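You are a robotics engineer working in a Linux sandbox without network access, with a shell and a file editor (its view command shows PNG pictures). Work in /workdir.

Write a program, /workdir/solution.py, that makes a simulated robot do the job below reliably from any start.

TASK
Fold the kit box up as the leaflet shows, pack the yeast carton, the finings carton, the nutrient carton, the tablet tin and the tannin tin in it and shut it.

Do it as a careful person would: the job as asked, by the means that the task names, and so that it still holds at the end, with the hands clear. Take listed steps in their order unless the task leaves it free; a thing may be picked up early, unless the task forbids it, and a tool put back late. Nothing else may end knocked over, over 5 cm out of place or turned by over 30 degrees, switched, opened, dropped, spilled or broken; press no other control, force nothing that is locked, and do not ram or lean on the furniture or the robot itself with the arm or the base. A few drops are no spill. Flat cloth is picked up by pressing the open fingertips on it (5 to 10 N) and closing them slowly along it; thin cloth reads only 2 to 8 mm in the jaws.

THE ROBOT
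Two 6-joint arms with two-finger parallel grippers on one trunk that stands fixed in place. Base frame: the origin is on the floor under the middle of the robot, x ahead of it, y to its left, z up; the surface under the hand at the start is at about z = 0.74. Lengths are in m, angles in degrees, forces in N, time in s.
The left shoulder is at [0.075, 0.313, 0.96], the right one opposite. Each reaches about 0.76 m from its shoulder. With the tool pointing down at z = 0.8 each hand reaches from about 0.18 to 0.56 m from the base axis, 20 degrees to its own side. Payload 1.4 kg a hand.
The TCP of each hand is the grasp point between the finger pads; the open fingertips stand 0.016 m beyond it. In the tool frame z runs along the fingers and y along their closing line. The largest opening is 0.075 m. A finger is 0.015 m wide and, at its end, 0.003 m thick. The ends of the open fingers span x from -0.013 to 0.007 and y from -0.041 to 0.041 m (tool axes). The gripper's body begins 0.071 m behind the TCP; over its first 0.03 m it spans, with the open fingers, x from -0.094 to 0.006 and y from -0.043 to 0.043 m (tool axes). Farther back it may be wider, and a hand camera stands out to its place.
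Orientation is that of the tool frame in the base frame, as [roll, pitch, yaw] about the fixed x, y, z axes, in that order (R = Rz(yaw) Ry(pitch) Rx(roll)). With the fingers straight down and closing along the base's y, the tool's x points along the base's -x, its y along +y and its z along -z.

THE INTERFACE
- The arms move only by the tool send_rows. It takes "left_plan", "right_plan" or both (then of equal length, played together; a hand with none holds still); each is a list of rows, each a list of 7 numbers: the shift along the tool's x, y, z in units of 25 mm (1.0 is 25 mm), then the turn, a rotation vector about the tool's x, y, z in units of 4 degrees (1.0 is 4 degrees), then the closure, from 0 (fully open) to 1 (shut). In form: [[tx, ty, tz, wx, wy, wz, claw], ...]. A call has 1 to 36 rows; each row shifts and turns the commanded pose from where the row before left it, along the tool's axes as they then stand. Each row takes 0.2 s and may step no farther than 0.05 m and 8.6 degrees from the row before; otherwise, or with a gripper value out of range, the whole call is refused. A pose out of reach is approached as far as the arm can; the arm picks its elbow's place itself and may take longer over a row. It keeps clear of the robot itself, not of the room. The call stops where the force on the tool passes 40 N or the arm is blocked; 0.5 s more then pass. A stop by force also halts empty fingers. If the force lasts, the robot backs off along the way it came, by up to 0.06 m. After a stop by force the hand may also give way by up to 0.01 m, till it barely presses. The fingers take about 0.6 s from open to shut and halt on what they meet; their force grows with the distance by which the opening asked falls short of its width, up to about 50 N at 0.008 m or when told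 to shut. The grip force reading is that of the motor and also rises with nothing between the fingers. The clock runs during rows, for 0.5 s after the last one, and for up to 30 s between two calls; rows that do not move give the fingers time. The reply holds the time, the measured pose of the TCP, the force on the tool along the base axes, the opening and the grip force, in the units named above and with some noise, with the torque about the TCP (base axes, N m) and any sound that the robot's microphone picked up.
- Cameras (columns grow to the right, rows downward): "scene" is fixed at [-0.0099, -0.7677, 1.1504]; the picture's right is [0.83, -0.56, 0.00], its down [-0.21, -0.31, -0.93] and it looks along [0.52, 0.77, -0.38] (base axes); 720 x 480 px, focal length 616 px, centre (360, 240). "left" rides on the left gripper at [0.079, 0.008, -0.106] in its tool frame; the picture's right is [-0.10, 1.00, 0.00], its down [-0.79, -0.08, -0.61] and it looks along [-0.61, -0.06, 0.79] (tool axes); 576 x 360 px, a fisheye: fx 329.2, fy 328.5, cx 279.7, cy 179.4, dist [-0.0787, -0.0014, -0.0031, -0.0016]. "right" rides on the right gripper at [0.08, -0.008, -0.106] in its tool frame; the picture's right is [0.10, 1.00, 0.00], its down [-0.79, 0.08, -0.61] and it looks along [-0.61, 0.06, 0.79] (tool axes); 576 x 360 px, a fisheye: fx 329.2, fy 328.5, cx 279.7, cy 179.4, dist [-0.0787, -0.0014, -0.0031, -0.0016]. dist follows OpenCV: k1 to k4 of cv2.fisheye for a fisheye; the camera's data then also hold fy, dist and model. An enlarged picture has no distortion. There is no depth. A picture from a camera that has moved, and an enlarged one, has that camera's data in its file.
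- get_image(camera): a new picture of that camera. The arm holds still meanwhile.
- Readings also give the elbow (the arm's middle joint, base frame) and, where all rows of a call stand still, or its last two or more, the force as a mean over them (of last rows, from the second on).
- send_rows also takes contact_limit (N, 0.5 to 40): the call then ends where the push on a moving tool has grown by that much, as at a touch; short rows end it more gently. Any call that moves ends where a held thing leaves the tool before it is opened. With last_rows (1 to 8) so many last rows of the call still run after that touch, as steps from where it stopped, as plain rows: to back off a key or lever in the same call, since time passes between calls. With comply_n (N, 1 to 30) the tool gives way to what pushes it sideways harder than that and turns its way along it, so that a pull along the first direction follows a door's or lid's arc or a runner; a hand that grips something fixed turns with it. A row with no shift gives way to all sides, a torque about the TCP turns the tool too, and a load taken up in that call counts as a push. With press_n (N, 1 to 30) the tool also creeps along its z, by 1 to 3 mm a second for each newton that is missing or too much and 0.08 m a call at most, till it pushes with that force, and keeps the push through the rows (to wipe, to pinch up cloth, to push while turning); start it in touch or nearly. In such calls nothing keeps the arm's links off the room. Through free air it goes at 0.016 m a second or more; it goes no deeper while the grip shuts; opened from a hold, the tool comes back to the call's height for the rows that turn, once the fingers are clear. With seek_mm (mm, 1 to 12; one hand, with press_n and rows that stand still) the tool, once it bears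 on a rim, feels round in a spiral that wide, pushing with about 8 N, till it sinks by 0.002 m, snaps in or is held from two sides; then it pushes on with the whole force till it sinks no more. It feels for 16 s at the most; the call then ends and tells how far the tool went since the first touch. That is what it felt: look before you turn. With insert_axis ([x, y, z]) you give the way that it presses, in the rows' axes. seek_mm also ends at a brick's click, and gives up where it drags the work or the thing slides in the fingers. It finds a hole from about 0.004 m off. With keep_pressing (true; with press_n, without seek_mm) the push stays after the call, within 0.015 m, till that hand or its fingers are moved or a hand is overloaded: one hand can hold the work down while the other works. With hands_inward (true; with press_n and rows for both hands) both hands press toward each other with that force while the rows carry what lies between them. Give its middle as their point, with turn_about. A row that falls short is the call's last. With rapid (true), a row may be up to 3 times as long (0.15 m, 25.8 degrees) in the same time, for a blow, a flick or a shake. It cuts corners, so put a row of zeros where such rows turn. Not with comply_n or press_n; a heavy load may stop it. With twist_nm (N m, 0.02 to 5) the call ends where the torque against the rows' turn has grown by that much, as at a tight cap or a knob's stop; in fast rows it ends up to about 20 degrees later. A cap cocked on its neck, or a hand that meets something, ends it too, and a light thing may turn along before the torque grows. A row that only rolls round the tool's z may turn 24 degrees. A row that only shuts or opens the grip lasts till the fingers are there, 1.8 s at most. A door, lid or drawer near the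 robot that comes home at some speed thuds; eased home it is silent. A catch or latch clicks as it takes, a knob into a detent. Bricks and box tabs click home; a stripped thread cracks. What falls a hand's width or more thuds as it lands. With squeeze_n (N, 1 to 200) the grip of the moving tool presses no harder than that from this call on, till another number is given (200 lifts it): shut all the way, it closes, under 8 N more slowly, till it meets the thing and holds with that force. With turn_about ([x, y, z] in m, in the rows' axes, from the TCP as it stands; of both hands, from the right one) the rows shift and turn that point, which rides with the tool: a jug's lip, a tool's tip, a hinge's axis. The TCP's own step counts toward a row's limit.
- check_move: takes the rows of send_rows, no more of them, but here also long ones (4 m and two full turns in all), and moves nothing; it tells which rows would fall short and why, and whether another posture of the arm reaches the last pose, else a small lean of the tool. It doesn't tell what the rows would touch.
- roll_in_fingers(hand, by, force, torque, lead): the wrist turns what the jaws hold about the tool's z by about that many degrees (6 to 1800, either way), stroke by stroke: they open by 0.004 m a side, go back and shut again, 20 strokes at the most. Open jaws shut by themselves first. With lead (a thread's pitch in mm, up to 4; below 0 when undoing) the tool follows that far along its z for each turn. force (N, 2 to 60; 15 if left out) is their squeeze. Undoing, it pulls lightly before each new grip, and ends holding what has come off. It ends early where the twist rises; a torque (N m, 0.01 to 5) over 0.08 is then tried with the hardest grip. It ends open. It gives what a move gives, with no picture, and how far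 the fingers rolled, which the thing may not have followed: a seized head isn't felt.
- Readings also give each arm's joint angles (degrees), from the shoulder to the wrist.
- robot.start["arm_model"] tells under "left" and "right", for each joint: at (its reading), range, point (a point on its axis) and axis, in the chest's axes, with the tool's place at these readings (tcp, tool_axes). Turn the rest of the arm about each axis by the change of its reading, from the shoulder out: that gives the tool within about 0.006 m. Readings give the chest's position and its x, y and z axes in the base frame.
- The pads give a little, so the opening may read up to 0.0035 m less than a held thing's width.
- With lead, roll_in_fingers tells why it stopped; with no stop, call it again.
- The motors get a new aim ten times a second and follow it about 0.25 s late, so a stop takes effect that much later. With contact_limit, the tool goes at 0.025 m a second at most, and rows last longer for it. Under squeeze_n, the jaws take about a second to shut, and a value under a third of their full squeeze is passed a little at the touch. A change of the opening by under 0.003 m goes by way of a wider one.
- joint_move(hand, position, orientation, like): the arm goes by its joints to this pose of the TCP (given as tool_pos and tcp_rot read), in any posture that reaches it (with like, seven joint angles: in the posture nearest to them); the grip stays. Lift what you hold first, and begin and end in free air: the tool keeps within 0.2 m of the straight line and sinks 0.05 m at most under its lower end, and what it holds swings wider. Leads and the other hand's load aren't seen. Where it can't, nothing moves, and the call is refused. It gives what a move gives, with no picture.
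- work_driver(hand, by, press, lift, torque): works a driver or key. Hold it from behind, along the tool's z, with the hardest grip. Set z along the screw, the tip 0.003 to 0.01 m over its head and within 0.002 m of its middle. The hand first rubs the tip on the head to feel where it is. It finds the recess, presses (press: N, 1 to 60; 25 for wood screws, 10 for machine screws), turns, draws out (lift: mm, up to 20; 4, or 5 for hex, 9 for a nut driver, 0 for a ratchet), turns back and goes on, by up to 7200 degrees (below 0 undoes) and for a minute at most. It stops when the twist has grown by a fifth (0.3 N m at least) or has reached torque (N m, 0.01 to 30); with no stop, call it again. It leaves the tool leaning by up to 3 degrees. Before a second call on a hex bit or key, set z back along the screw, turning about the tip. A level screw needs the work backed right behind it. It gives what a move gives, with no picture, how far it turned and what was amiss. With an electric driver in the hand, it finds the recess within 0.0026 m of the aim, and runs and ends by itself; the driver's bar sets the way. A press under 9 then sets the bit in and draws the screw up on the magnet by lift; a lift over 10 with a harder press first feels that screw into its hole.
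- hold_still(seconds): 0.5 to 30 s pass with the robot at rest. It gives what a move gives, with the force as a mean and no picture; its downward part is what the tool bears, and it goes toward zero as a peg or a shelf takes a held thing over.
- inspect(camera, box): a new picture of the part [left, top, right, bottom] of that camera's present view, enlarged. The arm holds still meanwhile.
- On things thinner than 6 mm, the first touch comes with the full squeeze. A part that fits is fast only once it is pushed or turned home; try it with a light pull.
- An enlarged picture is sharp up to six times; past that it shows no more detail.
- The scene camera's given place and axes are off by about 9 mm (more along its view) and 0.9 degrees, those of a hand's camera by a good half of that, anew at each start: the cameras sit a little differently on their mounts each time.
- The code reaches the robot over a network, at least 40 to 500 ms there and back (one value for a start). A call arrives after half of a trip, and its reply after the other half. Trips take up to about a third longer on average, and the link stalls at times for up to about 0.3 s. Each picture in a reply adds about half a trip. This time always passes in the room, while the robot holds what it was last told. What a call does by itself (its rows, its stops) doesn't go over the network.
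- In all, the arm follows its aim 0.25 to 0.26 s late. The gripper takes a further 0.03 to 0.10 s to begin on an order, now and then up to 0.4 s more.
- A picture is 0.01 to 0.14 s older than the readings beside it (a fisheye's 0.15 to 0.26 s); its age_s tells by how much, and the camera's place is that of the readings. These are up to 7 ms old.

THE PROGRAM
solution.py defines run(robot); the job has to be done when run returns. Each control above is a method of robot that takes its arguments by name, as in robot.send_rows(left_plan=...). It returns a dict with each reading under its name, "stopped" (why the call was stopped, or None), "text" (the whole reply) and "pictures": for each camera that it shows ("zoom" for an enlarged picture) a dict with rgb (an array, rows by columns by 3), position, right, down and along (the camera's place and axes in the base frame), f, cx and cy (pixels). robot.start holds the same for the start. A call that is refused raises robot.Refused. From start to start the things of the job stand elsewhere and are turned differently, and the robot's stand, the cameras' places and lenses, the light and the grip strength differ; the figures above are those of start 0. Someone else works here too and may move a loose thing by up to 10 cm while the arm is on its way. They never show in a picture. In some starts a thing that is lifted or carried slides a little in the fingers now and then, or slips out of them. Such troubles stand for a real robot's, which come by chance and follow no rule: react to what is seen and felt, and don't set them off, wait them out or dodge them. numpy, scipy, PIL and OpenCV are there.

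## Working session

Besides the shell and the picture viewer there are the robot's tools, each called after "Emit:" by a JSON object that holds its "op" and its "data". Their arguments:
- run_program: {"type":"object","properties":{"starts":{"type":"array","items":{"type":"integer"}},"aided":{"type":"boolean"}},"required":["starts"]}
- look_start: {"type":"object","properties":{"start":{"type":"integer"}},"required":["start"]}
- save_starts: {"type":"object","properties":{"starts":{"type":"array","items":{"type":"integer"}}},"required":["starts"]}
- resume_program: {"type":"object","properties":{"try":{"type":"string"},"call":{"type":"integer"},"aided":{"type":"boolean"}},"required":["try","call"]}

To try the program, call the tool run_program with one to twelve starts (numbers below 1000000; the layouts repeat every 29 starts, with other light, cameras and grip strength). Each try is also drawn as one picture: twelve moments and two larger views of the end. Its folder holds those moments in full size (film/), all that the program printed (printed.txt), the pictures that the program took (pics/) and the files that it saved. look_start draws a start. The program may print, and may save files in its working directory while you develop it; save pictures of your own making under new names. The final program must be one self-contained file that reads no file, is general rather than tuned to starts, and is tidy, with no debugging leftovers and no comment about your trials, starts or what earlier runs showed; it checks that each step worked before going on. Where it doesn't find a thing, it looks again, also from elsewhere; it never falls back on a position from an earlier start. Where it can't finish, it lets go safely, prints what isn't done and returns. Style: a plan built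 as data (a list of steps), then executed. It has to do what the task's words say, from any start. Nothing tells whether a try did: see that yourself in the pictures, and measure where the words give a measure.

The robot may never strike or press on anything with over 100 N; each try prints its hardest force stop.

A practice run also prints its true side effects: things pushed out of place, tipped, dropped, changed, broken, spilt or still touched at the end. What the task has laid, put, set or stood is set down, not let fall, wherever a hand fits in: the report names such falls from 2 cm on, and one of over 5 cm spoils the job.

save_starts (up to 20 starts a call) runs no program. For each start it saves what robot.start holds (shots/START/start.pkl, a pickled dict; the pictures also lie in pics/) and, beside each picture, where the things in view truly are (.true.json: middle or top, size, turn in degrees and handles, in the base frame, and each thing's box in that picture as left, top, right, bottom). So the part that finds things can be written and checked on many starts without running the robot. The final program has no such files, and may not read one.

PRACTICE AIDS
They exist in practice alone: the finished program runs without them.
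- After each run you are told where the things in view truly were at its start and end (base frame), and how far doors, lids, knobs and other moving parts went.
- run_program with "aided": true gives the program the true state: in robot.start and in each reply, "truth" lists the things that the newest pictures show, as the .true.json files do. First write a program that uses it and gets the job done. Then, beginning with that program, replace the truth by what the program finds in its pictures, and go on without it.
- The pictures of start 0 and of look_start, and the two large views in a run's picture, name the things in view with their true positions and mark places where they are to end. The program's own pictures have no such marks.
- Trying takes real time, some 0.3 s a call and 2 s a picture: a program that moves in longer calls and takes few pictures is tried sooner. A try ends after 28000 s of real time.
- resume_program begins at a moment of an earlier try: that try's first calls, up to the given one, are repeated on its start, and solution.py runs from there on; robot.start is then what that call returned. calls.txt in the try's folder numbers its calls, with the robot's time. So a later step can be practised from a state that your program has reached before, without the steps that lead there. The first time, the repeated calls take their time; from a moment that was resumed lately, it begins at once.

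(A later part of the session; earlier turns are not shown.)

```bash
cd /workdir/dev; sed -n 1,470p steps.py
```

```text
# ---------------------------------------------------------------- ways of the hands at the box
def lifted(way, height):
    return Way(pose(position=height * UP) @ way.tool, way.opening)


class Crease:
    """A crease in cross-section: the inner fingertip pins the parent panel, the outer one works the flap.

    pin is that fingertip's distance from the crease, tilt the hand's lean toward the parent.
    """

    def __init__(self, box, name, along, camera_side):
        self.frame, self.pin, self.level = box.frame(), 0.01, 0.0
        self.out = np.array([*PANELS[name][2], 0.0])
        across = np.abs(self.out[[1, 0, 2]])
        self.point = np.array([*PANELS[name][1], 0.0]) * np.abs(self.out) + along * across
        self.camera_side = camera_side * across

    def way(self, tilt, span, press=0.0, share=1.0, lift=0.0, pull=0.0, ask=None):
        """The hand with its jaws span apart; share of the press lies on the inner fingertip."""
        t = np.radians(tilt)
        closing, pointing = np.cos(t) * self.out + np.sin(t) * UP, np.sin(t) * self.out - np.cos(t) * UP
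        tool = hand(self.point - self.pin * self.out + (CARD + self.level + lift) * UP + (span / 2 + 0.003) * closing,
                    pointing, self.camera_side)
        bearing = -np.sign(tool[:3, 1] @ closing) * (span / 2 + 0.002) * (2 * share - 1)
        return Way(self.frame @ tool, span if ask is None else ask,
                   self.frame[:3, :3] @ (-press * UP - pull * self.out), [0, bearing, TIP])

    def sweeping(self, length, fold, lean):
        """Tilt and span at which the outer finger holds a raised flap at this angle."""
        angle = np.radians(fold)
        tilts = np.radians(np.linspace(0, lean, 50))
        t = tilts[(length - 0.012) * np.sin(angle - tilts) >= self.pin * np.sin(tilts)][-1]
        radius = self.pin * np.sin(t) / np.sin(angle - t) if angle - t > np.pi / 2 else length
        return np.degrees(t), self.pin * np.cos(t) + radius * np.cos(angle - t) - 0.0015

    def measure(self, arm):
        """Pin, height and tilt that the hand has now."""
        tool = inv(self.frame) @ arm.tool()
        closing = tool[:3, 1] * np.sign(tool[:3, 1] @ self.out)
        corner = apply(tool, [0, 0, TIP]) - (arm.opening / 2 + 0.003) * closing
        return (self.point - corner) @ self.out, corner[2] - CARD, np.degrees(np.arcsin(closing[2]))


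def hold_ways(box, point, away, lean, camera_side):
    """Shut fingertips on a point of the flat card, the hand leaning the way given (box frame)."""
    pointing = -np.sin(np.radians(lean)) * away - np.cos(np.radians(lean)) * UP
    way = Way(box.frame() @ hand([*point, CARD + 0.002], pointing, camera_side * np.cross(away, UP)), 0.0)
    return [lifted(way, 0.05), way]


def ear_ways(box, name, flat, camera_side, turns, lean, brief=False):
    """An open hand comes down over a standing ear and its outer finger sweeps the ear in; with flat, shut fingers press it on to its wall.

    The hand turns with the ear between the two angles in turns, and leans along the box's y by lean.
    """
    side, opening = PANELS[name][0], 0.0 if flat else 0.034
    outward, onward = np.array([*PANELS[side][2], 0.0]), np.array([*PANELS[name][2], 0.0])
    wall = about(*crease(side), min(box.angles[side] + 2, 88))
    slant = turn([-1, 0, 0], lean) @ turn(np.cross(UP, outward), 3)

    def way(fold, off=0.0, push=0.0, lift=0.0):
        yaw = slant @ turn(np.cross(outward, onward), np.clip(fold, *turns))
        tool = hand(np.zeros(3), yaw @ -UP, camera_side * yaw @ onward)
        finger = hand_points(tool, opening)
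        radius = 0.037 if flat else np.interp(fold, [0, 50, 125], [0.043, 0.038, 0.05])
        height = np.interp(fold, [0, 50, 125], [0.016, 0.021, 0.015])
        finger = finger[(finger @ yaw @ UP < 0.033) & (flat | (finger @ yaw @ outward > 0))]
        frame = wall @ about(*crease(name), fold)
        normal, radial = frame[:3, 2], frame[:3, :3] @ onward
        ahead = finger @ normal
        weight = np.exp((ahead - ahead.max()) / 0.004)
        aim = apply(frame, outward * 0.126 + onward * (EAR_Y + radius))
        tip = np.linalg.solve([normal, radial, UP], [aim @ normal - ahead.max() - off,
                                                     (aim - weight @ finger / weight.sum()) @ radial, height + lift])
        return Way(box.frame() @ pose(position=tip) @ tool, opening, box.frame()[:3, :3] @ normal * push)
    start, (end, rest) = box.angles[name], (177, 72) if flat else (127, 54)
    if brief:
        return [way(start, 0.015, lift=0.05), way(start, 0.015), way(45 + start / 2), way(90), way(end), way(rest, lift=0.05)]
    return ([way(start, 0.015, lift=0.05), way(start, 0.015), way(start, 0.005)]
            + [way(fold, 0.0, np.interp(fold, [start, start + 50, 130, 170], [0.5, 1.5, 1.5, 6])) for fold in np.linspace(start + 3, end, 16)]
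            + [way(end, 0.0, 7 if flat else 1.5)] * 2
            + [way(fold) for fold in np.linspace(end, rest + 4, 5)[1:]] + [way(rest, lift=0.025), way(rest, lift=0.055)])


def wall_grip(box, name, along, camera_side, lean):
    """The way to hold a standing side wall from above."""
    outward = np.array([*PANELS[name][2], 0.0])
    tool = hand(outward * 0.124 + [0, along, CARD / 2], turn(UP, lean) @ -outward, [0, camera_side, 0])
    return Way(box.panel(name) @ tool, 0.03)


class Front:
    """The front wall in cross-section: u runs outward from its crease, z up from it.

    The outer fingertip bears on the wall at radius; push is a learnt outward force on top of the expected one.
    """
    LEAN, STEEP, OPEN, STRADDLE = 45, 58, 0.066, 0.038

    def __init__(self, box, along, camera_side):
        self.frame, self.along, self.camera_side = box.frame(), along, camera_side
        self.radius, self.push = 0.037, 0.0

    def way(self, tip, lean, opening, force=(0, 0), ask=None):
        """The hand, leaning outward, with the end of its outer finger's pad at tip (u, z)."""
        t = np.radians(lean)
        u, z = np.array(tip) - opening / 2 * np.array([np.cos(t), -np.sin(t)])
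        tool = hand([self.along, -END_Y - u, z + CARD / 2], [0, np.sin(t), -np.cos(t)], [self.camera_side, 0, 0])
        return Way(self.frame @ tool, opening if ask is None else ask, self.frame[:3, :3] @ [0, -force[0], force[1]])

    def pad(self, arm):
        """Points (u, z) along the outer finger's pad, from its end."""
        tool = inv(self.frame) @ arm.tool()
        pad = apply(tool, [[0, -np.sign(tool[1, 1]) * arm.opening / 2, TIP - s] for s in np.arange(0, 0.04, 0.001)])
        return -END_Y - pad[:, 1], pad[:, 2] - CARD / 2

    def height(self, arm):
        return self.pad(arm)[1][0]

    def measure(self, arm):
        """The angle at which the outer finger holds the wall, and its tip's radius."""
        u, z = self.pad(arm)
        radius = np.hypot(u, z)
        return np.degrees(np.arctan2(z, u) + CARD / 2 / radius)[radius < max(0.056, radius[0] + 1e-6)].max(), radius[0]

    def raising(self, angle, rest, lean=LEAN):
        """The outer finger, under the wall's far edge, holds it at this angle."""
        tip = self.radius * heading(angle) if angle + lean > 90 else 0.056 * heading(angle) - (0.056 - self.radius) * heading(90 - lean)
        tip -= CARD / 2 * heading(angle + 90)
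        force = 0.19 * np.clip((angle - rest) / 30, 0, 1) / np.interp(angle, [42, 50], [0.056, self.radius])
        force = (force - self.push) * heading(angle + 90)
        return self.way((tip.real, max(tip.imag, 0.0065)), lean, self.OPEN, (force.real, force.imag))

    def nearing(self, rest):
        way = self.raising(rest, rest)
        return [Way(pose(position=self.frame[:3, :3] @ [0, -back, rise]) @ way.tool, way.opening)
                for back, rise in ((0.04, 0.075), (0.028, 0.02), (0.014, 0.0))]

    def rolling(self, lean, depth=0.0, press=0.0):
        """The hand straightens about its outer fingertip, so that the inner one rolls the inner wall in."""
        height = self.radius - depth
        force = np.interp(lean, [6, 20, 45], [0, -1, -4]) + self.push, np.interp(lean, [6, 20, 50], [-10, -7, 0]) - press
        return self.way((CARD / 2 + height * np.sin(np.radians(90 - UPRIGHT)), height), lean,
                        np.interp(lean, [12, 30, self.STEEP], [self.STRADDLE, 0.037, 0.043]), force)


class Lid:
    """The lid, pushed from behind by the shut fingers.

    camera is the hand's turn about its fingers, swing its turn about the vertical.
    """
    FOOT, FAR, NEAR, TOP = 0.166, 0.125, 0.05, 0.095      # where the fingertips bear, along the card from the lid's crease

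    def __init__(self, box, camera, swing):
        self.box, self.camera, self.swing = box, camera, swing

    def way(self, back, lid, radius, push=0.0, against=0.0, off=0.0):
        """against is the other hand's push on the flap, which this one takes up."""
        name, end = ('flap', FLAP_END) if LID_Y + radius > FLAP_Y else ('lid', FLAP_Y)
        panel = panel_frames({**self.box.angles, 'back': back, 'lid': lid})[name]
        slant = turn(UP, self.swing) @ turn([-1, 0, 0], np.interp(back + lid, [60, 150], [55, 35]))
        tool = hand(np.zeros(3), slant @ -UP, slant @ turn(UP, self.camera) @ [0, -1, 0])
        edges = np.vstack([finger_edges(tool, 0.0), hand_points(tool, 0.0)]) @ panel[:3, :3]
        facing = (edges[:, 1] < end - LID_Y - radius) & (np.abs(edges[:, 0]) < WING_X)
        tip = apply(panel, [0, LID_Y + radius, -edges[facing, 2].max() - off])
        force = panel[:3, :3] @ [0, -0.18 * push * (name == 'lid'), push] - against * np.array([0, 0.8, np.interp(lid, [60, 80], [0.4, 0.75])])
        return Way(self.box.frame() @ pose(position=tip) @ tool, 0.0, self.box.frame()[:3, :3] @ force)

    def path(self, *marks):
        """Ways through marks (back, lid, radius, push), the first left out."""
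        ways = []
        for a, b in zip(np.array(marks), np.array(marks[1:])):
            count = int(max(abs(b[:2].sum() - a[:2].sum()) / 3, abs(b[2] - a[2]) / 0.012)) + 2
            ways += [self.way(*mark) for mark in np.linspace(a, b, count + 1)[1:]]
        return ways

    def nearing(self, back, lid, radius):
        way = self.way(back, lid, radius, off=0.008)
        behind = Way(pose(position=self.box.frame()[:3, 1] * 0.045 + 0.005 * UP) @ way.tool, way.opening)
        return [lifted(behind, 0.05), behind, way]

    def prising(self):
        """The flat lid is lifted by a push at its flap's foot, far enough to leave a gap under it."""
        back, lid = self.box.angles['back'], self.box.angles['lid']
        return [(back, lid, self.FOOT, 0), (back, lid, self.FOOT, 3.5), (17, 13, self.FOOT, 3.5), (40, 16, self.FOOT, 2.5)]

    def raising(self):
        back, lid = self.box.angles['back'], self.box.angles['lid']
        first = (back, lid, np.interp(back + lid, [8, 25], [0.139, self.FAR]), 0)
        return [first, (max(back + 8, 58), max(lid, 10), self.FAR, 1.5), (92, max(lid + 5, 16), self.NEAR, 4)]

    def shutting(self):
        return self.raising() + [(92, 38, self.NEAR, 6.5), (92, 58, self.NEAR, 6.5)]

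    def pressing(self):
        return [(90, 75, self.TOP, 0), (90, 90, self.TOP, 0)]

    def measure(self, arm):
        """The angle at which the fingertips hold the lid on the upright back wall."""
        _, y, z = apply(inv(self.box.frame()) @ arm.tool(), [0, 0, TIP]) - [0, END_Y, WALL + CARD / 2]
        return np.degrees(np.arctan2(-y, z) + 0.0045 / np.hypot(y, z))


class Tuck:
    """The back of one finger catches the flap's edge and carries it down behind the front wall, like a shoehorn.

    Places in the cross-section are complex numbers, y + iz.
    """
    OPEN, CATCH, RADIUS, LOWEST = 0.04, 0.012, 0.144, -5
    HINGE = 0.083 + 0.0503j

    def __init__(self, box, along, camera_side):
        self.box, self.along, self.camera_side = box, along, camera_side
        self.more = 0.0      # learnt push, on top of the expected one
        self.take(back=90, lid=60)

    def take(self, **angles):
        self.frame = self.box.frame()
        self.first = self.polar(complex(*apply(panel_frames({**self.box.angles, **angles})['flap'], [0, FLAP_END, 0.001])[1:]))

    def polar(self, point):
        return abs(point - self.HINGE), np.degrees(np.angle(-np.conj(point - self.HINGE)))

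    def finger(self, point, lean, opening, depth, force):
        """The finger on the side that the hand points to, with its back on this point, depth short of its end."""
        down, across = heading(lean - 90), heading(lean)
        tip = point + depth * down - (opening / 2 + np.interp(depth, TIP - FINGER[:, 0], FINGER[:, 2])) * across
        tool = hand([self.along, tip.real, tip.imag], [0, down.real, down.imag], [self.camera_side, 0, 0])
        return Way(self.frame @ tool, opening, self.frame[:3, :3] @ [0, force.real, force.imag],
                   [0, np.sign(tool[1, 1]) * opening / 2, TIP - depth])

    def stage(self, share):
        """The flap edge's radius and elevation about the lid's crease at this share of the way, and the force on it."""
        radius, elevation = self.first
        bent = 1 - (1 - share) ** 2.5
        elevation += (self.LOWEST - elevation) * share
        force = (7.5 + self.more) * bent * heading(-elevation)
        return radius + (self.RADIUS - radius) * bent, elevation, force

    def way(self, share, off=0.0):
        radius, elevation, force = self.stage(share)
        return self.finger(self.HINGE - (radius + off) * heading(-elevation), np.clip(29 - elevation, 0, 30), self.OPEN, self.CATCH, force)

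    def seated(self, lift=0.0, press=0.0):
        """The finger between the flap and the front wall."""
        return self.finger(-0.0655 + 0.038j + lift * heading(108), 18, self.OPEN, self.CATCH, -1j * press)

    def lid(self, share):
        """The lid's angle at this share of the way."""
        radius, elevation, _ = self.stage(share)
        length, flap = FLAP_Y - LID_Y, FLAP_END - FLAP_Y
        return 90 - elevation - np.degrees(np.arccos(min(1, (length ** 2 + radius ** 2 - flap ** 2) / (2 * length * radius))))

    def measure(self, arm):
        """The radius and elevation that the finger's catching point has."""
        tool = inv(self.frame) @ arm.tool()
        return self.polar(complex(*apply(tool, [0, np.sign(tool[1, 1]) * (arm.opening / 2 + 0.0064), TIP - self.CATCH])[1:]))


def heading(degrees):
    return np.exp(1j * np.radians(degrees))


UPRIGHT = 85     # the front wall is kept short of upright, or it would wedge the ears and the side walls
# name: its width, the places along its crease to work at, the farthest that it is bent
FLAPS = {'side+': (0.0485, (0.0, -0.025, 0.025), 140), 'side-': (0.0485, (0.0, -0.025, 0.025), 140),
         'wing+': (0.04, (0.222, 0.205), 140), 'wing-': (0.04, (0.222, 0.205), 140),
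         'flap': (0.04, (0.0, -0.03, 0.03), 108), 'top': (0.0543, (0.018, -0.018), 140), 'front': (0.0525, (0.018, -0.018), 60)}


# ---------------------------------------------------------------- the work
GOOD = 0.15      # ease beyond this is of no use


class Option:
    """One way for an arm to do a piece of work, as a few of its poses."""

    def __init__(self, arm, ways, box, touch=(), cost=0.0, **how):
        self.arm, self.ways, self.cost, self.how = arm, ways, cost, how
        self.cap = GOOD
        self.keep_off(panel_slabs(box, touch))

    def keep_off(self, slabs):
        points = Room.postures(self.arm, self.ways)[1]
        self.cap = min([self.cap] + [10 * (slab.distance(points) - GIRTH).min() + 0.02 for slab in slabs])

    def rate(self, room, motions=np.eye(4)[None]):
        return np.minimum(room.ease(self.arm, self.ways, motions), self.cap) - self.cost


class Job:
    def __init__(self, robot, mover, box):
        self.robot, self.mover, self.box, self.room = robot, mover, box, Room()
        self.left, self.right = mover.arms['left'], mover.arms['right']
        self.arms = (self.right, self.left)

    # ---- getting about
    def other(self, arm):
        return self.right if arm is self.left else self.left

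    def cloud(self, arm):
        return self.room.postures(arm, [Way(arm.tool(), arm.opening)])[1]

    def travel(self, arm, way):
        """Up, over and down to a way in free air, by the lowest route that is clear."""
        mover, here, other = self.mover, self.mover.here(arm), self.cloud(self.other(arm))
        slabs, routes = panel_slabs(self.box), []
        for clear in (0.05, 0.085, 0.12, 0.16, 0.2, 0.24):
            ends = [lifted(w, max(0.0, self.box.table + clear - hand_points(w.tool, w.opening)[:, 2].min())) for w in (here, way)]
            first, last = (arm.solve(w.tool, seed_for(arm, w.tool))[0] for w in ends)
            route = [Way(arm.chain.forward(first + (last - first) * s), way.opening) for s in np.linspace(0.04, 0.96, 16)]
            points = self.room.postures(arm, route)[1]
            ease = min([0.1, self.room.ease(arm, route)[0] + 0.03, self.room.apart(points, other),
                        10 * (points[..., 2].min() - self.box.table - 0.02)]
                       + [10 * (slab.distance(points) - GIRTH).min() - 0.08 for slab in slabs])
            routes.append((ease - 0.3 * clear, first, last))
            if ease > 0.06:
                break
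        _, first, last = max(routes, key=lambda route: route[0])
        if gap(here.tool, arm.chain.forward(first))[0] > 0.003:
            mover.line(arm, Way(arm.chain.forward(first), here.opening), free=True)
        mover.swing(arm, last, way.opening)
        if gap(way.tool, arm.chain.forward(last))[0] > 0.002:
            mover.line(arm, way, 0.012, free=True)

    def park(self, arm):
        """Draw the arm up and aside."""
        way = Way(hand([0.29, 0.5 if arm is self.left else -0.52, self.box.table + 0.18], -UP, [-1, 0, 0]), arm.asked)
        if gap(way.tool, arm.tool())[0] > 0.03:
            self.travel(arm, way)

    def make_way(self, option):
        """Park the other arm if it is in this option's way."""
        other = self.other(option.arm)
        if self.room.apart(self.room.postures(option.arm, option.ways)[1], self.cloud(other)) < 0.7:
            self.park(other)

    def best(self, options):
        return max(options, key=lambda option: option.rate(self.room)[0])

    def best_pair(self, holds, works):
        """The hold and the work, for one arm each, that go best together."""
        rates = {option: option.rate(self.room)[0] for option in holds + works}
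        clouds = {option: self.room.postures(option.arm, option.ways[-1:] if option in holds else option.ways)[1] for option in rates}
        best = (-np.inf, None, None)
        for hold, work in sorted(((h, w) for h in holds for w in works if h.arm is not w.arm), key=lambda p: -min(rates[p[0]], rates[p[1]])):
            least, both = min(rates[hold], rates[work]), 0.05 * (rates[hold] + rates[work])
            if least + both > best[0]:
                score = min(least, self.room.apart(clouds[hold], clouds[work]) - hold.cost - work.cost) + both
                best = max(best, (score, hold, work), key=lambda pair: pair[0])
        return best

    # ---- moving the box to where the arms work well
    def motions(self):
        """Shifts and turns of the box that keep it on the free table, and what each costs."""
        centre, points = self.box.frame()[:3, 3], footprint(self.box)
        steps = np.array(list(itertools.product(np.arange(-0.14, 0.15, 0.02), np.arange(-0.12, 0.25, 0.03), range(-40, 41, 10))))
        turns = Rotation.from_euler('z', steps[:, 2:], degrees=True).as_matrix()
        motions = np.tile(np.eye(4), (len(steps), 1, 1))
        motions[:, :3, :3], motions[:, :3, 3] = turns, centre + steps * [1, 1, 0] - turns @ centre
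        moved = points @ turns.transpose(0, 2, 1) + motions[:, None, :3, 3]
        now, end = self.room.margin(points).min(), self.room.margin(moved).min(1)
        fits = (end >= min(now, 0.015)) & (self.room.margin((moved + points) / 2).min(1) >= min(now, 0.01) - 0.005)
        length = np.linalg.norm(steps * [1, 1, 0.002], axis=1)
        cost = np.where(length > 1e-6, 0.03 + 0.2 * length, 0.0) + 2 * np.maximum(0, 0.035 - end)
        return motions[fits], cost[fits]

    def arrange(self, *choices):
        """Slide the box to where one of the choices goes best; each is a list of needs, each need a list of options."""
        def rate(motions):
            return np.max([np.min([np.max([option.rate(self.room, motions) for option in need], 0) for need in needs], 0)
                           for needs in choices], 0)
        grips = [Option(arm, [lifted(way, 0.04), way], self.box, (name,), abs(lean) / 1000)
                 for name in ('side+', 'side-') if self.box.angles[name] > 50 and self.box.angles['back'] + self.box.angles['lid'] < 80
                 for arm in self.arms
                 for way, lean in [(wall_grip(self.box, name, 0.0, side, lean), lean) for side in (1, -1) for lean in (0, -30, 30)]]
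        if not grips or rate(np.eye(4)[None])[0] > 0.09 and self.room.margin(footprint(self.box)).min() > 0.015:
            return False
        motions, cost = self.motions()
        grips = [grip for grip in grips if grip.rate(self.room)[0] > -0.05]
        if not grips:
            return False
        holds = np.array([np.minimum(grip.rate(self.room, motions), grip.rate(self.room)) for grip in grips])
        chosen = np.argmax(np.minimum(rate(motions), holds.max(0) + 0.12) - cost)
        self.robot.say('arrange', rate(np.eye(4)[None]), rate(motions[[chosen]]), (apply(motions[chosen], self.box.frame()[:3, 3]) - self.box.frame()[:3, 3]) * 1000, np.degrees(rotvec(motions[chosen][:3, :3])[2]))
        if np.allclose(motions[chosen], np.eye(4)):
            return False
        self.slide(grips[np.argmax(holds[:, chosen])], motions[chosen])
        return True

    def take_wall(self, grip):
        arm, (above, way) = grip.arm, grip.ways[:2]
        self.travel(arm, above)
        self.mover.line(arm, way, 0.012, free=True)
        self.mover.trim(arm, 0.002)
        self.squeeze(arm, Way(way.tool, 0.0), 20)

    def leave_wall(self, arm, way):
        self.mover.follow(arm, [way], rest=4)
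        self.mover.line(arm, Way(way.tool @ pose(position=(0, 0, -0.05)), way.opening), free=True)

    def slide(self, grip, motion):
        arm, mover, way = grip.arm, self.mover, grip.ways[1]
        self.make_way(Option(arm, [way, Way(motion @ way.tool, 0.03)], self.box))
        self.take_wall(grip)
        start, end = Way(lifted(way, 0.003).tool, 0.0), Way(motion @ lifted(way, 0.003).tool, 0.0)
        mover.follow(arm, [start] + between(start, end, 0.01, 3), rest=2)
        mover.trim(arm, 0.003, 1)
        self.leave_wall(arm, Way(motion @ way.tool, 0.03))
        self.box.set_frame(motion @ self.box.frame())
        self.locate(arm)

    # ---- folding a flap with one hand
    def flap_options(self, name):
        options = []
        for arm, along, side, lean in itertools.product(self.arms, FLAPS[name][1], (1, -1), (49, 42, 35)):
            if name in ('top', 'front') and along * side < 0:
                continue
            c = Crease(self.box, name, along, side)
            ways = [c.way(0, 0.06, lift=0.045), c.way(-6, 0.06), c.way(lean + 2, 0.045), c.way(lean, 0.003)]
            if name == 'front':
                c.pin = -0.002
                ways = [c.way(0, FULL_OPENING, lift=0.06), c.way(-6, 0.06), c.way(lean + 2, 0.053)]
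            elif self.folded(name) > 66 and name != 'top':
                c.pin, lean = 0.045, min(lean, 42)
                ways[2:] = [c.way(lean - 4, 0.05), c.way(lean - 4, 0.02)]
            touch = (name, 'top', 'inner', 'front ear+', 'front ear-') if name in ('top', 'front') else (name,)
            options.append(Option(arm, ways, self.box, touch, (49 - lean) / 140 + (abs(along - np.mean(FLAPS[name][1]))) / 3, crease=c, lean=lean))
        return options

    def squeeze(self, arm, way, force):
        self.mover.follow(arm, [way], rest=6, squeeze_n=force)

    def stroke(self, arm, name, crease, lean, attempt):
        """Grip a flap between its edge and its crease, and lean the hand toward the parent panel."""
        mover, length, rest = self.mover, FLAPS[name][0], self.folded(name)
        flat, reach = rest < 20, length * np.cos(np.radians(rest))
        crease.frame, crease.level, crease.pin = self.box.frame(), 0.0, 0.009
        wide = reach + crease.pin + 0.008 + min(rest, 30) / 10000
        if name == 'front':
            crease.pin, wide = -0.002, FULL_OPENING
            mover.line(arm, crease.way(-2.8, wide, lift=0.03), free=True)
            crease.pin, wide = 0.008, 0.07
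        mover.line(arm, crease.way(-2.8, wide, lift=0.007), 0.006, free=True)
        mover.trim(arm)
        mover.follow(arm, [crease.way(-2.8, wide, lift=0.003), crease.way(-2.8, wide, lift=0.001)]
                     + [crease.way(-2.8, wide, force, 0.4) for force in (3, 3, 6, 12)])
        press, share = (21, 0.45) if flat else (14, 0.7)
        crease.pin, crease.level, tilt = crease.measure(arm)
        arm.rebase(crease.way(tilt, wide))
        mover.follow(arm, [crease.way(tilt, wide, press, share)])
        press -= np.clip(arm.force[2] - press - 1, 0, 6)
        crease.pin, ask = 0.003, reach - (0.005 if name == 'top' and flat else 0.007 if rest < 25 else 0.01)
        self.squeeze(arm, crease.way(tilt, reach - 0.002, press, share, pull=2 * flat, ask=ask), 20)
        while flat and arm.opening > reach + 0.001 and share > 0.2:
            share -= 0.16
            mover.follow(arm, [crease.way(tilt, reach - 0.002, press, share, ask=ask)], rest=3)
        leaned = 0
        if name == 'top' and rest > 27:
            leaned, ask = self.close_on(arm, name, crease, 0, 0, ask)
        crease.pin, span = crease.measure(arm)[0], arm.opening
        if not flat or span > reach - 0.0055:
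            leaned = min(lean, FLAPS[name][2] - np.degrees(np.arccos(min(1, span / length))))
            mover.follow(arm, [crease.way(tilt, span, press, 0.8, pull=2 * flat, ask=ask)]
                         + [crease.way(tilt + t, span, press - t * (press - 10) / 50, 1, pull=2 * flat, ask=ask)
                            for t in np.linspace(2, leaned + 3, 10)])
        if name not in ('top', 'front') and rest > 16:
            leaned, ask = self.close_on(arm, name, crease, leaned, lean, ask)
```

```bash
cd /workdir/dev; sed -n 470,900p steps.py
```

```text
            leaned, ask = self.close_on(arm, name, crease, leaned, lean, ask)
        shut = arm.opening < 0.006
        crease.pin, span = crease.measure(arm)[0], arm.opening
        back = -6 if shut else max(0.0, leaned - 22 - rest / 3)
        mover.follow(arm, [crease.way(t, span, 6, ask=ask) for t in np.linspace(leaned, back, 7)])
        crease.pin, wide = crease.measure(arm)[0], span + 0.024
        crease.pin += 0.008
        mover.follow(arm, [crease.way(back, span + (wide - span) * s, lift=lift, ask=min(wide, FULL_OPENING))
                           for s, lift in ((0.4, 0.002), (1, 0.006), (1, 0.012))]
                     + [crease.way(back * (1 - s), wide, lift=0.012 + 0.036 * s, ask=min(wide, FULL_OPENING)) for s in (0.25, 0.5, 0.75, 1)])

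    def close_on(self, arm, name, crease, leaned, lean, ask):
        """Close the jaws step by step, so that the outer one sweeps the flap up; returns the hand's lean and the opening asked."""
        length, _, farthest = FLAPS[name]
        crease.pin = crease.measure(arm)[0]
        while arm.opening > 0.005:
            span, held, ask = arm.opening, ask, max(0.0, min(ask - 0.004, arm.opening - 0.012))
            crease.pin += 0.001
            tilts = np.linspace(leaned, min(lean, farthest - np.degrees(np.arccos(ask / length))), 4)[1:]
            if tilts[-1] < leaned:
                self.mover.follow(arm, [crease.way(t, span, 9, ask=held) for t in tilts])
            leaned = tilts[-1]
            self.squeeze(arm, crease.way(leaned + 1, max(0.003, ask + 0.003), 9, ask=ask), 30)
            if arm.opening > span - 0.004:
                break
        return leaned, ask

    def overfold(self, arm, name, crease, lean):
        """Pin the parent panel well inside the crease and close the jaws, so that the flap goes far past upright."""
        mover, length, rest = self.mover, FLAPS[name][0], self.folded(name)
        crease.frame, crease.level, crease.pin = self.box.frame(), 0.0, 0.047 if 'wing' in name else 0.04
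        tilt = crease.sweeping(length, rest, lean)[0] - 6
        crease.pin = min(crease.pin, (0.072 - length * np.cos(np.radians(rest - tilt))) / np.cos(np.radians(tilt)))
        mover.line(arm, crease.way(0, FULL_OPENING, lift=0.06), free=True)
        mover.follow(arm, [crease.way(tilt * s, FULL_OPENING, lift=0.006 + 0.054 * (1 - s)) for s in np.linspace(0.15, 1, 7)], free=True)
        mover.follow(arm, [crease.way(tilt, FULL_OPENING, lift=0.002)] + [crease.way(tilt, FULL_OPENING, force) for force in (3, 8, 14)])
        crease.pin = crease.measure(arm)[0]

        def holding(fold):
            return crease.way(*crease.sweeping(length, fold, lean), np.interp(fold, [110, 150], [14, 22]), np.interp(fold, [120, 165], [1, 0.4]))
        if mover.follow(arm, [holding(fold) for fold in np.linspace(rest + 5, 122, 5)], squeeze_n=25):
            mover.follow(arm, [holding(122)] * 2)
        crease.pin = crease.measure(arm)[0]
        for fold in (145, 160, 170) if 'wing' in name else (145,):
            self.squeeze(arm, holding(fold), 25)
        crease.pin = crease.measure(arm)[0]
        mover.follow(arm, [crease.way(t, min(span, FULL_OPENING), 5) for t, span in
                           [crease.sweeping(length, fold, lean) for fold in (135, 115, 95)] + [(22, FULL_OPENING), (15, FULL_OPENING)]]
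                     + [crease.way(15 * (1 - s), FULL_OPENING, lift=0.06 * s) for s in (0.1, 0.25, 0.5, 0.75, 1)])

    def folded(self, name):
        return self.box.angles[name] + (self.box.angles['inner'] if name == 'top' else 0)

    def fold_flap(self, name, least=78):
        crease = None
        for attempt in range(30):
            if self.folded(name) > least:
                return True
            if self.arrange([self.flap_options(name)]) or crease is None or attempt % 3 == 0:
                option = self.best(self.flap_options(name))
                arm, crease = option.arm, option.how['crease']
                self.robot.say(name, arm.side, option.how['lean'], option.rate(self.room), crease.point * 1000, crease.camera_side)
                self.make_way(option)
                self.travel(arm, option.ways[0])
                self.locate(arm)
            if self.folded(name) > 66 and name != 'top':
                self.overfold(arm, name, crease, option.how['lean'])
                least -= 0.5 if 'wing' in name else 2
            else:
                self.stroke(arm, name, crease, option.how['lean'], attempt)
            self.locate(arm)
        return False

    # ---- work for two hands
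    def own_side(self, arm):
        """The way along the box's y toward this arm's side."""
        return (1 if arm is self.left else -1) * np.sign(np.cos(self.box.place[2]))

    def hold_options(self, points, leans=(30, 45)):
        options = []
        for arm, point, lean, swing, side in itertools.product(self.arms, points, leans, (0, 35, -20), (1, -1)):
            away = turn(UP, swing if arm is self.left else -swing) @ [0, self.own_side(arm), 0]
            cost = lean / 5000 + 0.15 * (abs(point[1]) > END_Y)
            options.append(Option(arm, hold_ways(self.box, point, away, lean, side), self.box, cost=cost))
        return options

    def hold_down(self, hold, force, above=0.012):
        """Press the shut fingertips on the flat card."""
        def at(lift, press=0.0):
            return Way(lifted(hold.ways[-1], lift).tool, 0.0, [0, 0, -press])
        arm = hold.arm
        self.make_way(hold)
        self.travel(arm, at(above))
        self.mover.follow(arm, [at(lift) for lift in np.arange(above - 0.006, 0.004, -0.006)] + [at(0.002), at(0, 3), at(0, 3), at(0, force / 2), at(0, force)], rest=2)
        if abs(arm.force[2] - force) > 3:
            self.mover.follow(arm, [at(0, 2 * force - arm.force[2])], rest=2)

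    def let_up(self, arm):
        here = arm.tool()
        away = unit(UP - here[:3, 2])
        self.mover.follow(arm, [Way(pose(position=away * lift) @ here, arm.asked) for lift in (0.004, 0.012, 0.03, 0.05, 0.07)])

    def tipping_options(self, name):
        """Hold a flat side wall down, and lift the blank by the other one."""
        near = 'side+' if name == 'side-' else 'side-'
        point, axis = crease(name)
        motions = [self.box.frame() @ about(point, axis, -angle) @ inv(self.box.frame()) for angle in (0, 22, 43)]
        tipped = [Slab(motions[-1] @ slab.frame, slab.low, slab.high) for slab in panel_slabs(self.box, (name,), low=True)
                  if abs(slab.low[0] + slab.high[0]) < 0.1 or slab.low[0] * point[0] < 0]
        holds = self.hold_options([(point[0] * 1.33, y) for y in (0, -0.03, 0.03)], (5, 25, 40))
        for hold in holds:
            hold.keep_off(tipped)
        lifts = []
        for arm, along, side, lean in itertools.product(self.arms, (0, -0.035, 0.035), (1, -1), (0, -30, 30)):
            way = wall_grip(self.box, near, along, side, lean)
            lifts.append(Option(arm, [lifted(way, 0.04)] + [Way(motion @ way.tool, 0.03) for motion in motions], self.box,
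                                (near,), abs(lean) / 1000, motion=lambda angle: self.box.frame() @ about(point, axis, -angle) @ inv(self.box.frame())))
        return holds, lifts

    def tip_blank(self, name):
        mover = self.mover
        for _ in range(3):
            if self.box.angles[name] > 8:
                return True
            self.arrange(*[[[o for o in part if o.arm is owner] for part, owner in zip(self.tipping_options(name), pair)]
                           for pair in (self.arms, self.arms[::-1])])
            score, hold, lift = self.best_pair(*self.tipping_options(name))
            arm, way = lift.arm, lift.ways[1]
            self.robot.say('tip', arm.side, score, hold.rate(self.room), lift.rate(self.room))
            self.hold_down(hold, 18)
            self.take_wall(lift)
            ways = [Way(lift.how['motion'](angle) @ way.tool, 0.0) for angle in np.linspace(0, 45, 16)]
            mover.follow(arm, ways[1:], rest=2)
            mover.follow(arm, ways[:6:-1])
            self.let_up(hold.arm)
            mover.follow(arm, ways[6::-1], rest=2)
            self.leave_wall(arm, way)
            self.locate(arm)
        return False

    def ear_options(self, name, flat):
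        options = []
        spans = ((90, 150), (90, 90), (150, 150), (45, 45)) if flat else ((0, 90), (25, 90), (0, 55), (25, 55))
        for arm, side, (rank, turns), lean in itertools.product(self.arms, (1, -1), enumerate(spans), (0, 20)):
            how = (flat, side, turns, lean * self.own_side(arm))
            options.append(Option(arm, ear_ways(self.box, name, *how, True), self.box, (name, PANELS[name][0]),
                                  rank / 80 + lean / 1500, how=how))
        return options

    def turn_ear(self, name, least=62):
        """One hand holds the floor down, the other sweeps the ear in."""
        points, flat = [(0, y) for y in (-0.055, -0.025, 0.0, 0.025, 0.055)], least > 70
        if not flat:
            points += [(0, y) for y in (-0.165, -0.11, 0.11, 0.17)]
        for _ in range(3):
            if self.box.angles[name] > least:
                return True
            self.arrange([self.ear_options(name, flat)])
            score, hold, work = self.best_pair(self.hold_options(points), self.ear_options(name, flat))
            arm = work.arm
            self.robot.say(name, arm.side, score, work.how['how'], apply(inv(self.box.frame()) @ hold.ways[-1].tool, [0, 0, TIP]) * 1000)
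            self.hold_down(hold, 18)
            self.travel(arm, work.ways[0])
            self.locate(arm)
            ways = ear_ways(self.box, name, *work.how['how'])
            self.mover.line(arm, ways[1], 0.012, free=True)
            self.mover.follow(arm, ways[2:8])
            self.mover.follow(arm, ways[8:-6])
            self.mover.follow(arm, ways[-6:])
            self.let_up(hold.arm)
            self.locate(arm)
        return self.box.angles[name] > least - 4

    def front_holds(self):
        return [hold for hold in self.hold_options([(0, y) for y in (-0.015, 0.005, 0.025)])
                if self.own_side(hold.arm) > 0]

    def roll_options(self):
        options, rest = [], self.box.angles['front']
        for arm, side, along in itertools.product(self.arms, (1, -1), (0.0, -0.025, 0.025)):
            if self.own_side(arm) < 0:
                front = Front(self.box, along, side)
                ways = front.nearing(rest)[::2] + [front.rolling(front.STEEP), front.rolling(30), front.rolling(2, 0.015)]
                options.append(Option(arm, ways, self.box, ('inner', 'top', 'front', 'front ear+', 'front ear-'), abs(along), front=front))
        return options

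    def roll_front(self):
        mover = self.mover
        self.arrange([self.front_holds(), self.roll_options()])
        score, hold, work = self.best_pair(self.front_holds(), self.roll_options())
        worker, front = work.arm, work.how['front']
        self.robot.say('front', score, front.along, front.camera_side)
        self.hold_down(hold, 20)
        self.travel(worker, work.ways[0])
        self.locate(worker)
        front.frame, rest = self.box.frame(), self.box.angles['front']

        def steer(goal):
            angle, radius = front.measure(worker)
            front.push = np.clip(front.push + (angle - goal) * 0.1, -5, 5)
            self.robot.say('   goal', goal, 'est', angle, 'r', radius * 1000, 'push', front.push)
            return angle, radius

        def move(way):
            steps = between(mover.here(worker), way, 0.005, 4)
            mover.follow(worker, [Way(step.tool, opening, way.force) for step, opening in
                                  zip(steps + steps[-1:], [worker.asked] + [step.opening for step in steps])], squeeze_n=45)
        for way in front.nearing(rest)[1:]:
            mover.line(worker, way, 0.01, free=True)
        angle = rest
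        for goal in [a for a in (48, 62, 74, UPRIGHT) if a > rest + 5]:
            mover.follow(worker, [front.raising(a, rest, np.interp(a, [50, 80], [front.LEAN, front.STEEP]))
                                  for a in np.linspace(angle, goal, int((goal - angle) / 4) + 2)[1:]])
            angle = goal
            steer(goal)
        for lean in (front.STEEP, 48, 38, 28, 17, 6):
            for _ in range(2):
                move(front.rolling(lean))
                if steer(UPRIGHT)[0] < UPRIGHT + 4:
                    break
        for press in (0, 3, 6):
            move(front.rolling(5, front.radius - 0.02, press))
            steer(UPRIGHT)
            if front.height(worker) < 0.026:
                break
        for opening in (0.03, 0.026, 0.022, 0.018, 0.014):
            if front.height(worker) > 0.026:
                self.squeeze(worker, front.way((0.002, front.height(worker)), 2, opening, (front.push / 3, -10)), 45)
        return self.lock_front(worker, front)

    def lock_front(self, arm, front):
        """One hand, astride the rolled wall, squeezes it till its tabs stand over the slots; the other presses them home."""
        mover, other = self.mover, self.other(arm)

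        def astride(opening, ask, height=None, press=0.0, lean=0.0):
            return front.way((opening / 2 - 0.003, height or front.height(arm)), lean, opening, (0, -press), ask=ask)
        mover.follow(arm, [astride(0.02, arm.asked)], rest=2)
        for lean in (0, 4, -4):
            mover.line(arm, astride(0.018, 0.026, 0.008), 0.005, rest=2)
            self.squeeze(arm, astride(0.01, 0.0, press=-3, lean=lean), 200)
            if arm.opening < 0.0098:
                break
        shut, slack = arm.opening, 0.0002
        for reach in (0.0, 0.006, -0.005):
            for _ in range(3):
                mover.follow(arm, [astride(0.01, shut + slack)], rest=5)
                if arm.opening < shut + 0.001 and arm.grip < 18:
                    break
                slack += 0.0004 if arm.grip >= 18 else -0.0004
                self.squeeze(arm, astride(0.01, 0.0), 200)
            self.let_up(other)
            self.press_ridge(other, front, reach)
            if mover.clicks >= 2:
                break
            self.squeeze(arm, astride(0.01, 0.0), 200)
        mover.follow(arm, [astride(0.01, 0.0125)] * 3 + [astride(0.012, 0.03)], rest=2)
        self.let_up(other)
        mover.line(arm, astride(0.012, 0.03, 0.08), free=True)
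        self.locate(arm)
        return mover.clicks >= 2

    def ridge_options(self, arm, alongs, behind, reach=0.0):
        """Ways to lay a finger across the rolled wall's top, from behind it (1) or from before it (-1)."""
        options = []
        for along, swing, (lean, camera) in itertools.product(alongs, (0, 20, -20), ((55, 90), (55, -90), (46, 90), (46, -90), (36, 0))):
            slant = turn(UP, swing + 90 - 90 * behind) @ turn([-1, 0, 0], lean)
            tool = hand(np.zeros(3), slant @ -UP, slant @ turn(UP, camera) @ [0, -1, 0])
            edges = finger_edges(tool, 0.0)
            onward = behind * edges[:, 1]
            lowest = edges[np.argmax(onward - 2 * edges[:, 2] - (onward > onward[edges[:, 2].argmin()] + 0.013 + reach))]
            way = Way(self.box.frame() @ pose(position=[along, 0.005 - END_Y + 0.001 * behind, 0.0545] - lowest) @ tool, 0.0)
            options.append(Option(arm, [lifted(way, 0.015), way], self.box, ('front', 'top', 'inner', 'front ear+', 'front ear-'),
                                  abs(swing) / 1000 + (lean == 46) * 0.03))
        return options

    def press_ridge(self, arm, front, reach):
        """Press the rolled wall's top down till both tabs have clicked."""
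        mover, beside = self.mover, self.cloud(self.other(arm))
        ridge = max(self.ridge_options(arm, front.camera_side * np.array([0.06, 0.074]), 1, reach),
                    key=lambda o: min(o.rate(self.room)[0], self.room.apart(self.room.postures(arm, o.ways)[1], beside) + 0.1 - o.cost))
        above, way = ridge.ways
        self.robot.say('ridge', ridge.rate(self.room), self.room.apart(self.room.postures(arm, ridge.ways)[1], beside), ridge.cost)
        onward = self.box.frame()[:3, :3] @ [0, -1, 0]
        behind = Way(pose(position=-0.04 * onward + 0.01 * UP) @ above.tool, 0.0)
        mover.line(arm, lifted(behind, 0.015), free=True)
        mover.line(arm, above, 0.012, free=True)
        mover.trim(arm, 0.002)
        mover.follow(arm, [lifted(way, 0.009), lifted(way, 0.004)] + [Way(way.tool, 0.0, [0, 0, -3])] * 2)
        for press in (9, 15, 22):
            if mover.clicks < 2 and arm.tool()[2, 3] > way.tool[2, 3] - 0.012:
                mover.follow(arm, [Way(way.tool, 0.0, (press - less) * (0.25 * onward - UP)) for less in (3, 0)], rest=3)
        mover.follow(arm, [Way(way.tool, 0.0, -5 * UP), way, above])

    # ---- the lid
    def floor_holds(self):
        return [hold for hold in self.hold_options([(0, y) for y in (0.0, 0.02, 0.035)]) if self.own_side(hold.arm) < 0]

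    def pushing_options(self, marks):
        options = []
        for arm, camera, swing in itertools.product(self.arms, (60, -60, 90, -90, 120, -120), (0, -20, 20, -40, 40)):
            if self.own_side(arm) > 0:
                lid = Lid(self.box, camera, swing)
                ways = lid.nearing(*marks(lid)[0][:3]) + [lid.way(*mark) for mark in marks(lid)]
                option = Option(arm, ways, self.box, ('back', 'lid', 'flap', 'wing+', 'wing-', 'back ear+', 'back ear-', 'side+', 'side-'),
                                abs(swing) / 1000 + abs(abs(camera) - 90) / 1000, lid=lid, marks=marks)
                option.keep_off([Slab(self.box.frame(), [-1, -1, -1], [1, 1, 0])])
                options.append(option)
        return options

    def push_lid(self, option):
        arm, lid = option.arm, option.how['lid']
        self.robot.say('push', option.rate(self.room), option.cost, lid.camera, lid.swing)
        self.travel(arm, option.ways[0])
        self.locate(arm)
        marks = option.how['marks'](lid)
        for way in lid.nearing(*marks[0][:3])[1:]:
            self.mover.line(arm, way, 0.012, free=True)
        for pair in zip(marks, marks[1:]):
            self.mover.follow(arm, lid.path(*pair))
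        return marks[-1]

    def raise_back(self):
        """One hand holds the floor down, the other gets under the lid and pushes the back wall upright."""
        angles, hold = self.box.angles, None
        for _ in range(5):
            if angles['back'] > 32:
                break
            flat = angles['back'] + angles['lid'] < 8
            marks = Lid.prising if flat else Lid.raising
            if hold is None:
                self.arrange([self.floor_holds(), self.pushing_options(marks)])
                hold = self.best(self.floor_holds())
                self.hold_down(hold, 20)
            work = self.best(self.pushing_options(marks))
            arm, lid = work.arm, work.how['lid']
            back = [(18, 12, lid.FOOT, 0)] if flat else [(65, 10, 0.09, 0), (46, 3, lid.FAR, 0)]
            self.mover.follow(arm, lid.path(self.push_lid(work), *back))
            for way in lid.nearing(*back[-1][:3])[::-1]:
                self.mover.line(arm, way, free=True)
            self.locate(arm)
        if hold:
            self.let_up(hold.arm)
        return angles['back'] > 32

    def ridge_holds(self):
        arm = self.left if self.own_side(self.left) < 0 else self.right
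        holds = self.ridge_options(arm, (0.0, -0.03, 0.03), -1)
        for hold in holds:
            hold.keep_off([Slab(self.box.panel('flap', back=90, lid=55), [-WING_X, FLAP_Y, 0], [WING_X, FLAP_END, CARD])])
        return holds

    def tuck_options(self):
        options = []
        for arm, along, side in itertools.product(self.arms, (0.0, -0.02, 0.02), (1, -1)):
            if self.own_side(arm) < 0:
                tuck = Tuck(self.box, along, side)
                options.append(Option(arm, [lifted(tuck.way(0, 0.02), 0.04), tuck.way(0.4), tuck.way(1), tuck.seated()], self.box,
                                      HINGES, abs(along), tuck=tuck))
        return options

    def lower_lid(self):
        """One hand holds the front wall down while the other pushes the lid over, till its wings are inside the box."""
        self.arrange([self.ridge_holds(), self.pushing_options(Lid.shutting), self.tuck_options()])
        hold, work = self.best(self.ridge_holds()), self.best(self.pushing_options(Lid.shutting))
        self.robot.say('shut', hold.rate(self.room), work.rate(self.room))
        self.hold_down(hold, 16)
        arm, lid = work.arm, work.how['lid']
        back, angle, radius, push = self.push_lid(work)
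        for _ in range(4):
            short = angle - lid.measure(arm)
            self.robot.say('  short', short, push)
            if short < 3:
                break
            push += min(0.2 * short, 2.0)
            self.mover.follow(arm, [lid.way(back, angle, radius, push)], rest=2)
        if short > 5:
            return False
        self.mover.follow(arm, [lid.way(90, angle, radius, 5.5)], rest=2)
        self.let_up(hold.arm)
        self.box.angles.update(back=90, lid=60)
        self.robot.extra['lid'] = lid.camera, lid.swing

    def tuck_flap(self):
        mover, work = self.mover, self.best(self.tuck_options())
        arm, tuck, other, lid = work.arm, work.how['tuck'], self.other(work.arm), Lid(self.box, *self.robot.extra['lid'])
        self.robot.say('tuck', work.rate(self.room), tuck.along, tuck.camera_side)
        self.travel(arm, work.ways[0])
        self.locate(arm)
        tuck.take()
        mover.line(arm, tuck.way(0, 0.012), 0.012, free=True)
        mover.trim(arm, 0.002)
        mover.line(arm, tuck.way(0), 0.004)

        def both(ways, shares, pushes):
            holds = [lid.way(90, max(58, tuck.lid(share) - 2), lid.NEAR, 5, push) for share, push in zip(shares, pushes)]
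            mover.send({hand: hand.aims(rows + rows[-1:]) for hand, rows in ((arm, ways), (other, holds))})

        def carry(shares):
            both([tuck.way(share) for share in shares], shares, [tuck.stage(share)[2].real for share in shares])
            short = tuck.measure(arm)[0] - tuck.stage(shares[-1])[0]
            self.robot.say('   share', shares[-1], 'short', short * 1000, 'elev', tuck.measure(arm)[1], tuck.stage(shares[-1])[1], tuck.more)
            tuck.more = np.clip(tuck.more + 250 * short, -4, 5)
            return short
        marks = (0, 0.2, 0.4, 0.56, 0.68)
        for a, b in zip(marks, marks[1:]):
            short = carry(np.linspace(a, b, 6)[1:])
        for _ in range(3):
            if short > 0.003:
                short = carry([marks[-1]] * 2)
        carry(np.linspace(marks[-1], 1, 7)[1:])
        ways = between(tuck.way(1), tuck.seated(press=3), 0.001)
        both(ways, [1] * len(ways), np.linspace(tuck.stage(1)[2].real, 0, len(ways) + 1)[1:])
        self.robot.checkpoint('horned')
        mover.follow(other, [lid.way(90, 78, radius, off=off) for radius, off in ((lid.NEAR, 0.003), (lid.NEAR, 0.012), (0.07, 0.02), (lid.TOP, 0.015))])
        mover.follow(other, [lid.way(90, angle, lid.TOP, push) for angle, push in ((76, 0), (79, 0), (82, 3), (84, 6), (86, 10), (88, 14))], rest=3)
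        mover.follow(arm, [tuck.seated(lift, press) for lift, press in ((0.002, -4), (0.008, -6), (0.015, -5), (0.024, 0), (0.035, 0), (0.06, 0))])
        mover.follow(other, [lid.way(90, 90, lid.TOP, 18)], rest=3)
        mover.follow(other, [lid.way(90, 90, lid.TOP, push) for push in (10, 4, 0)])
        self.let_up(other)
        self.robot.get_image(camera=arm.side)
        self.robot.hold_still(seconds=20)
        self.locate(arm)
        for hand in self.arms:
            self.park(hand)
        self.robot.zoom(self.box.frame()[:3, 3] + 0.03 * UP, 0.11)
```

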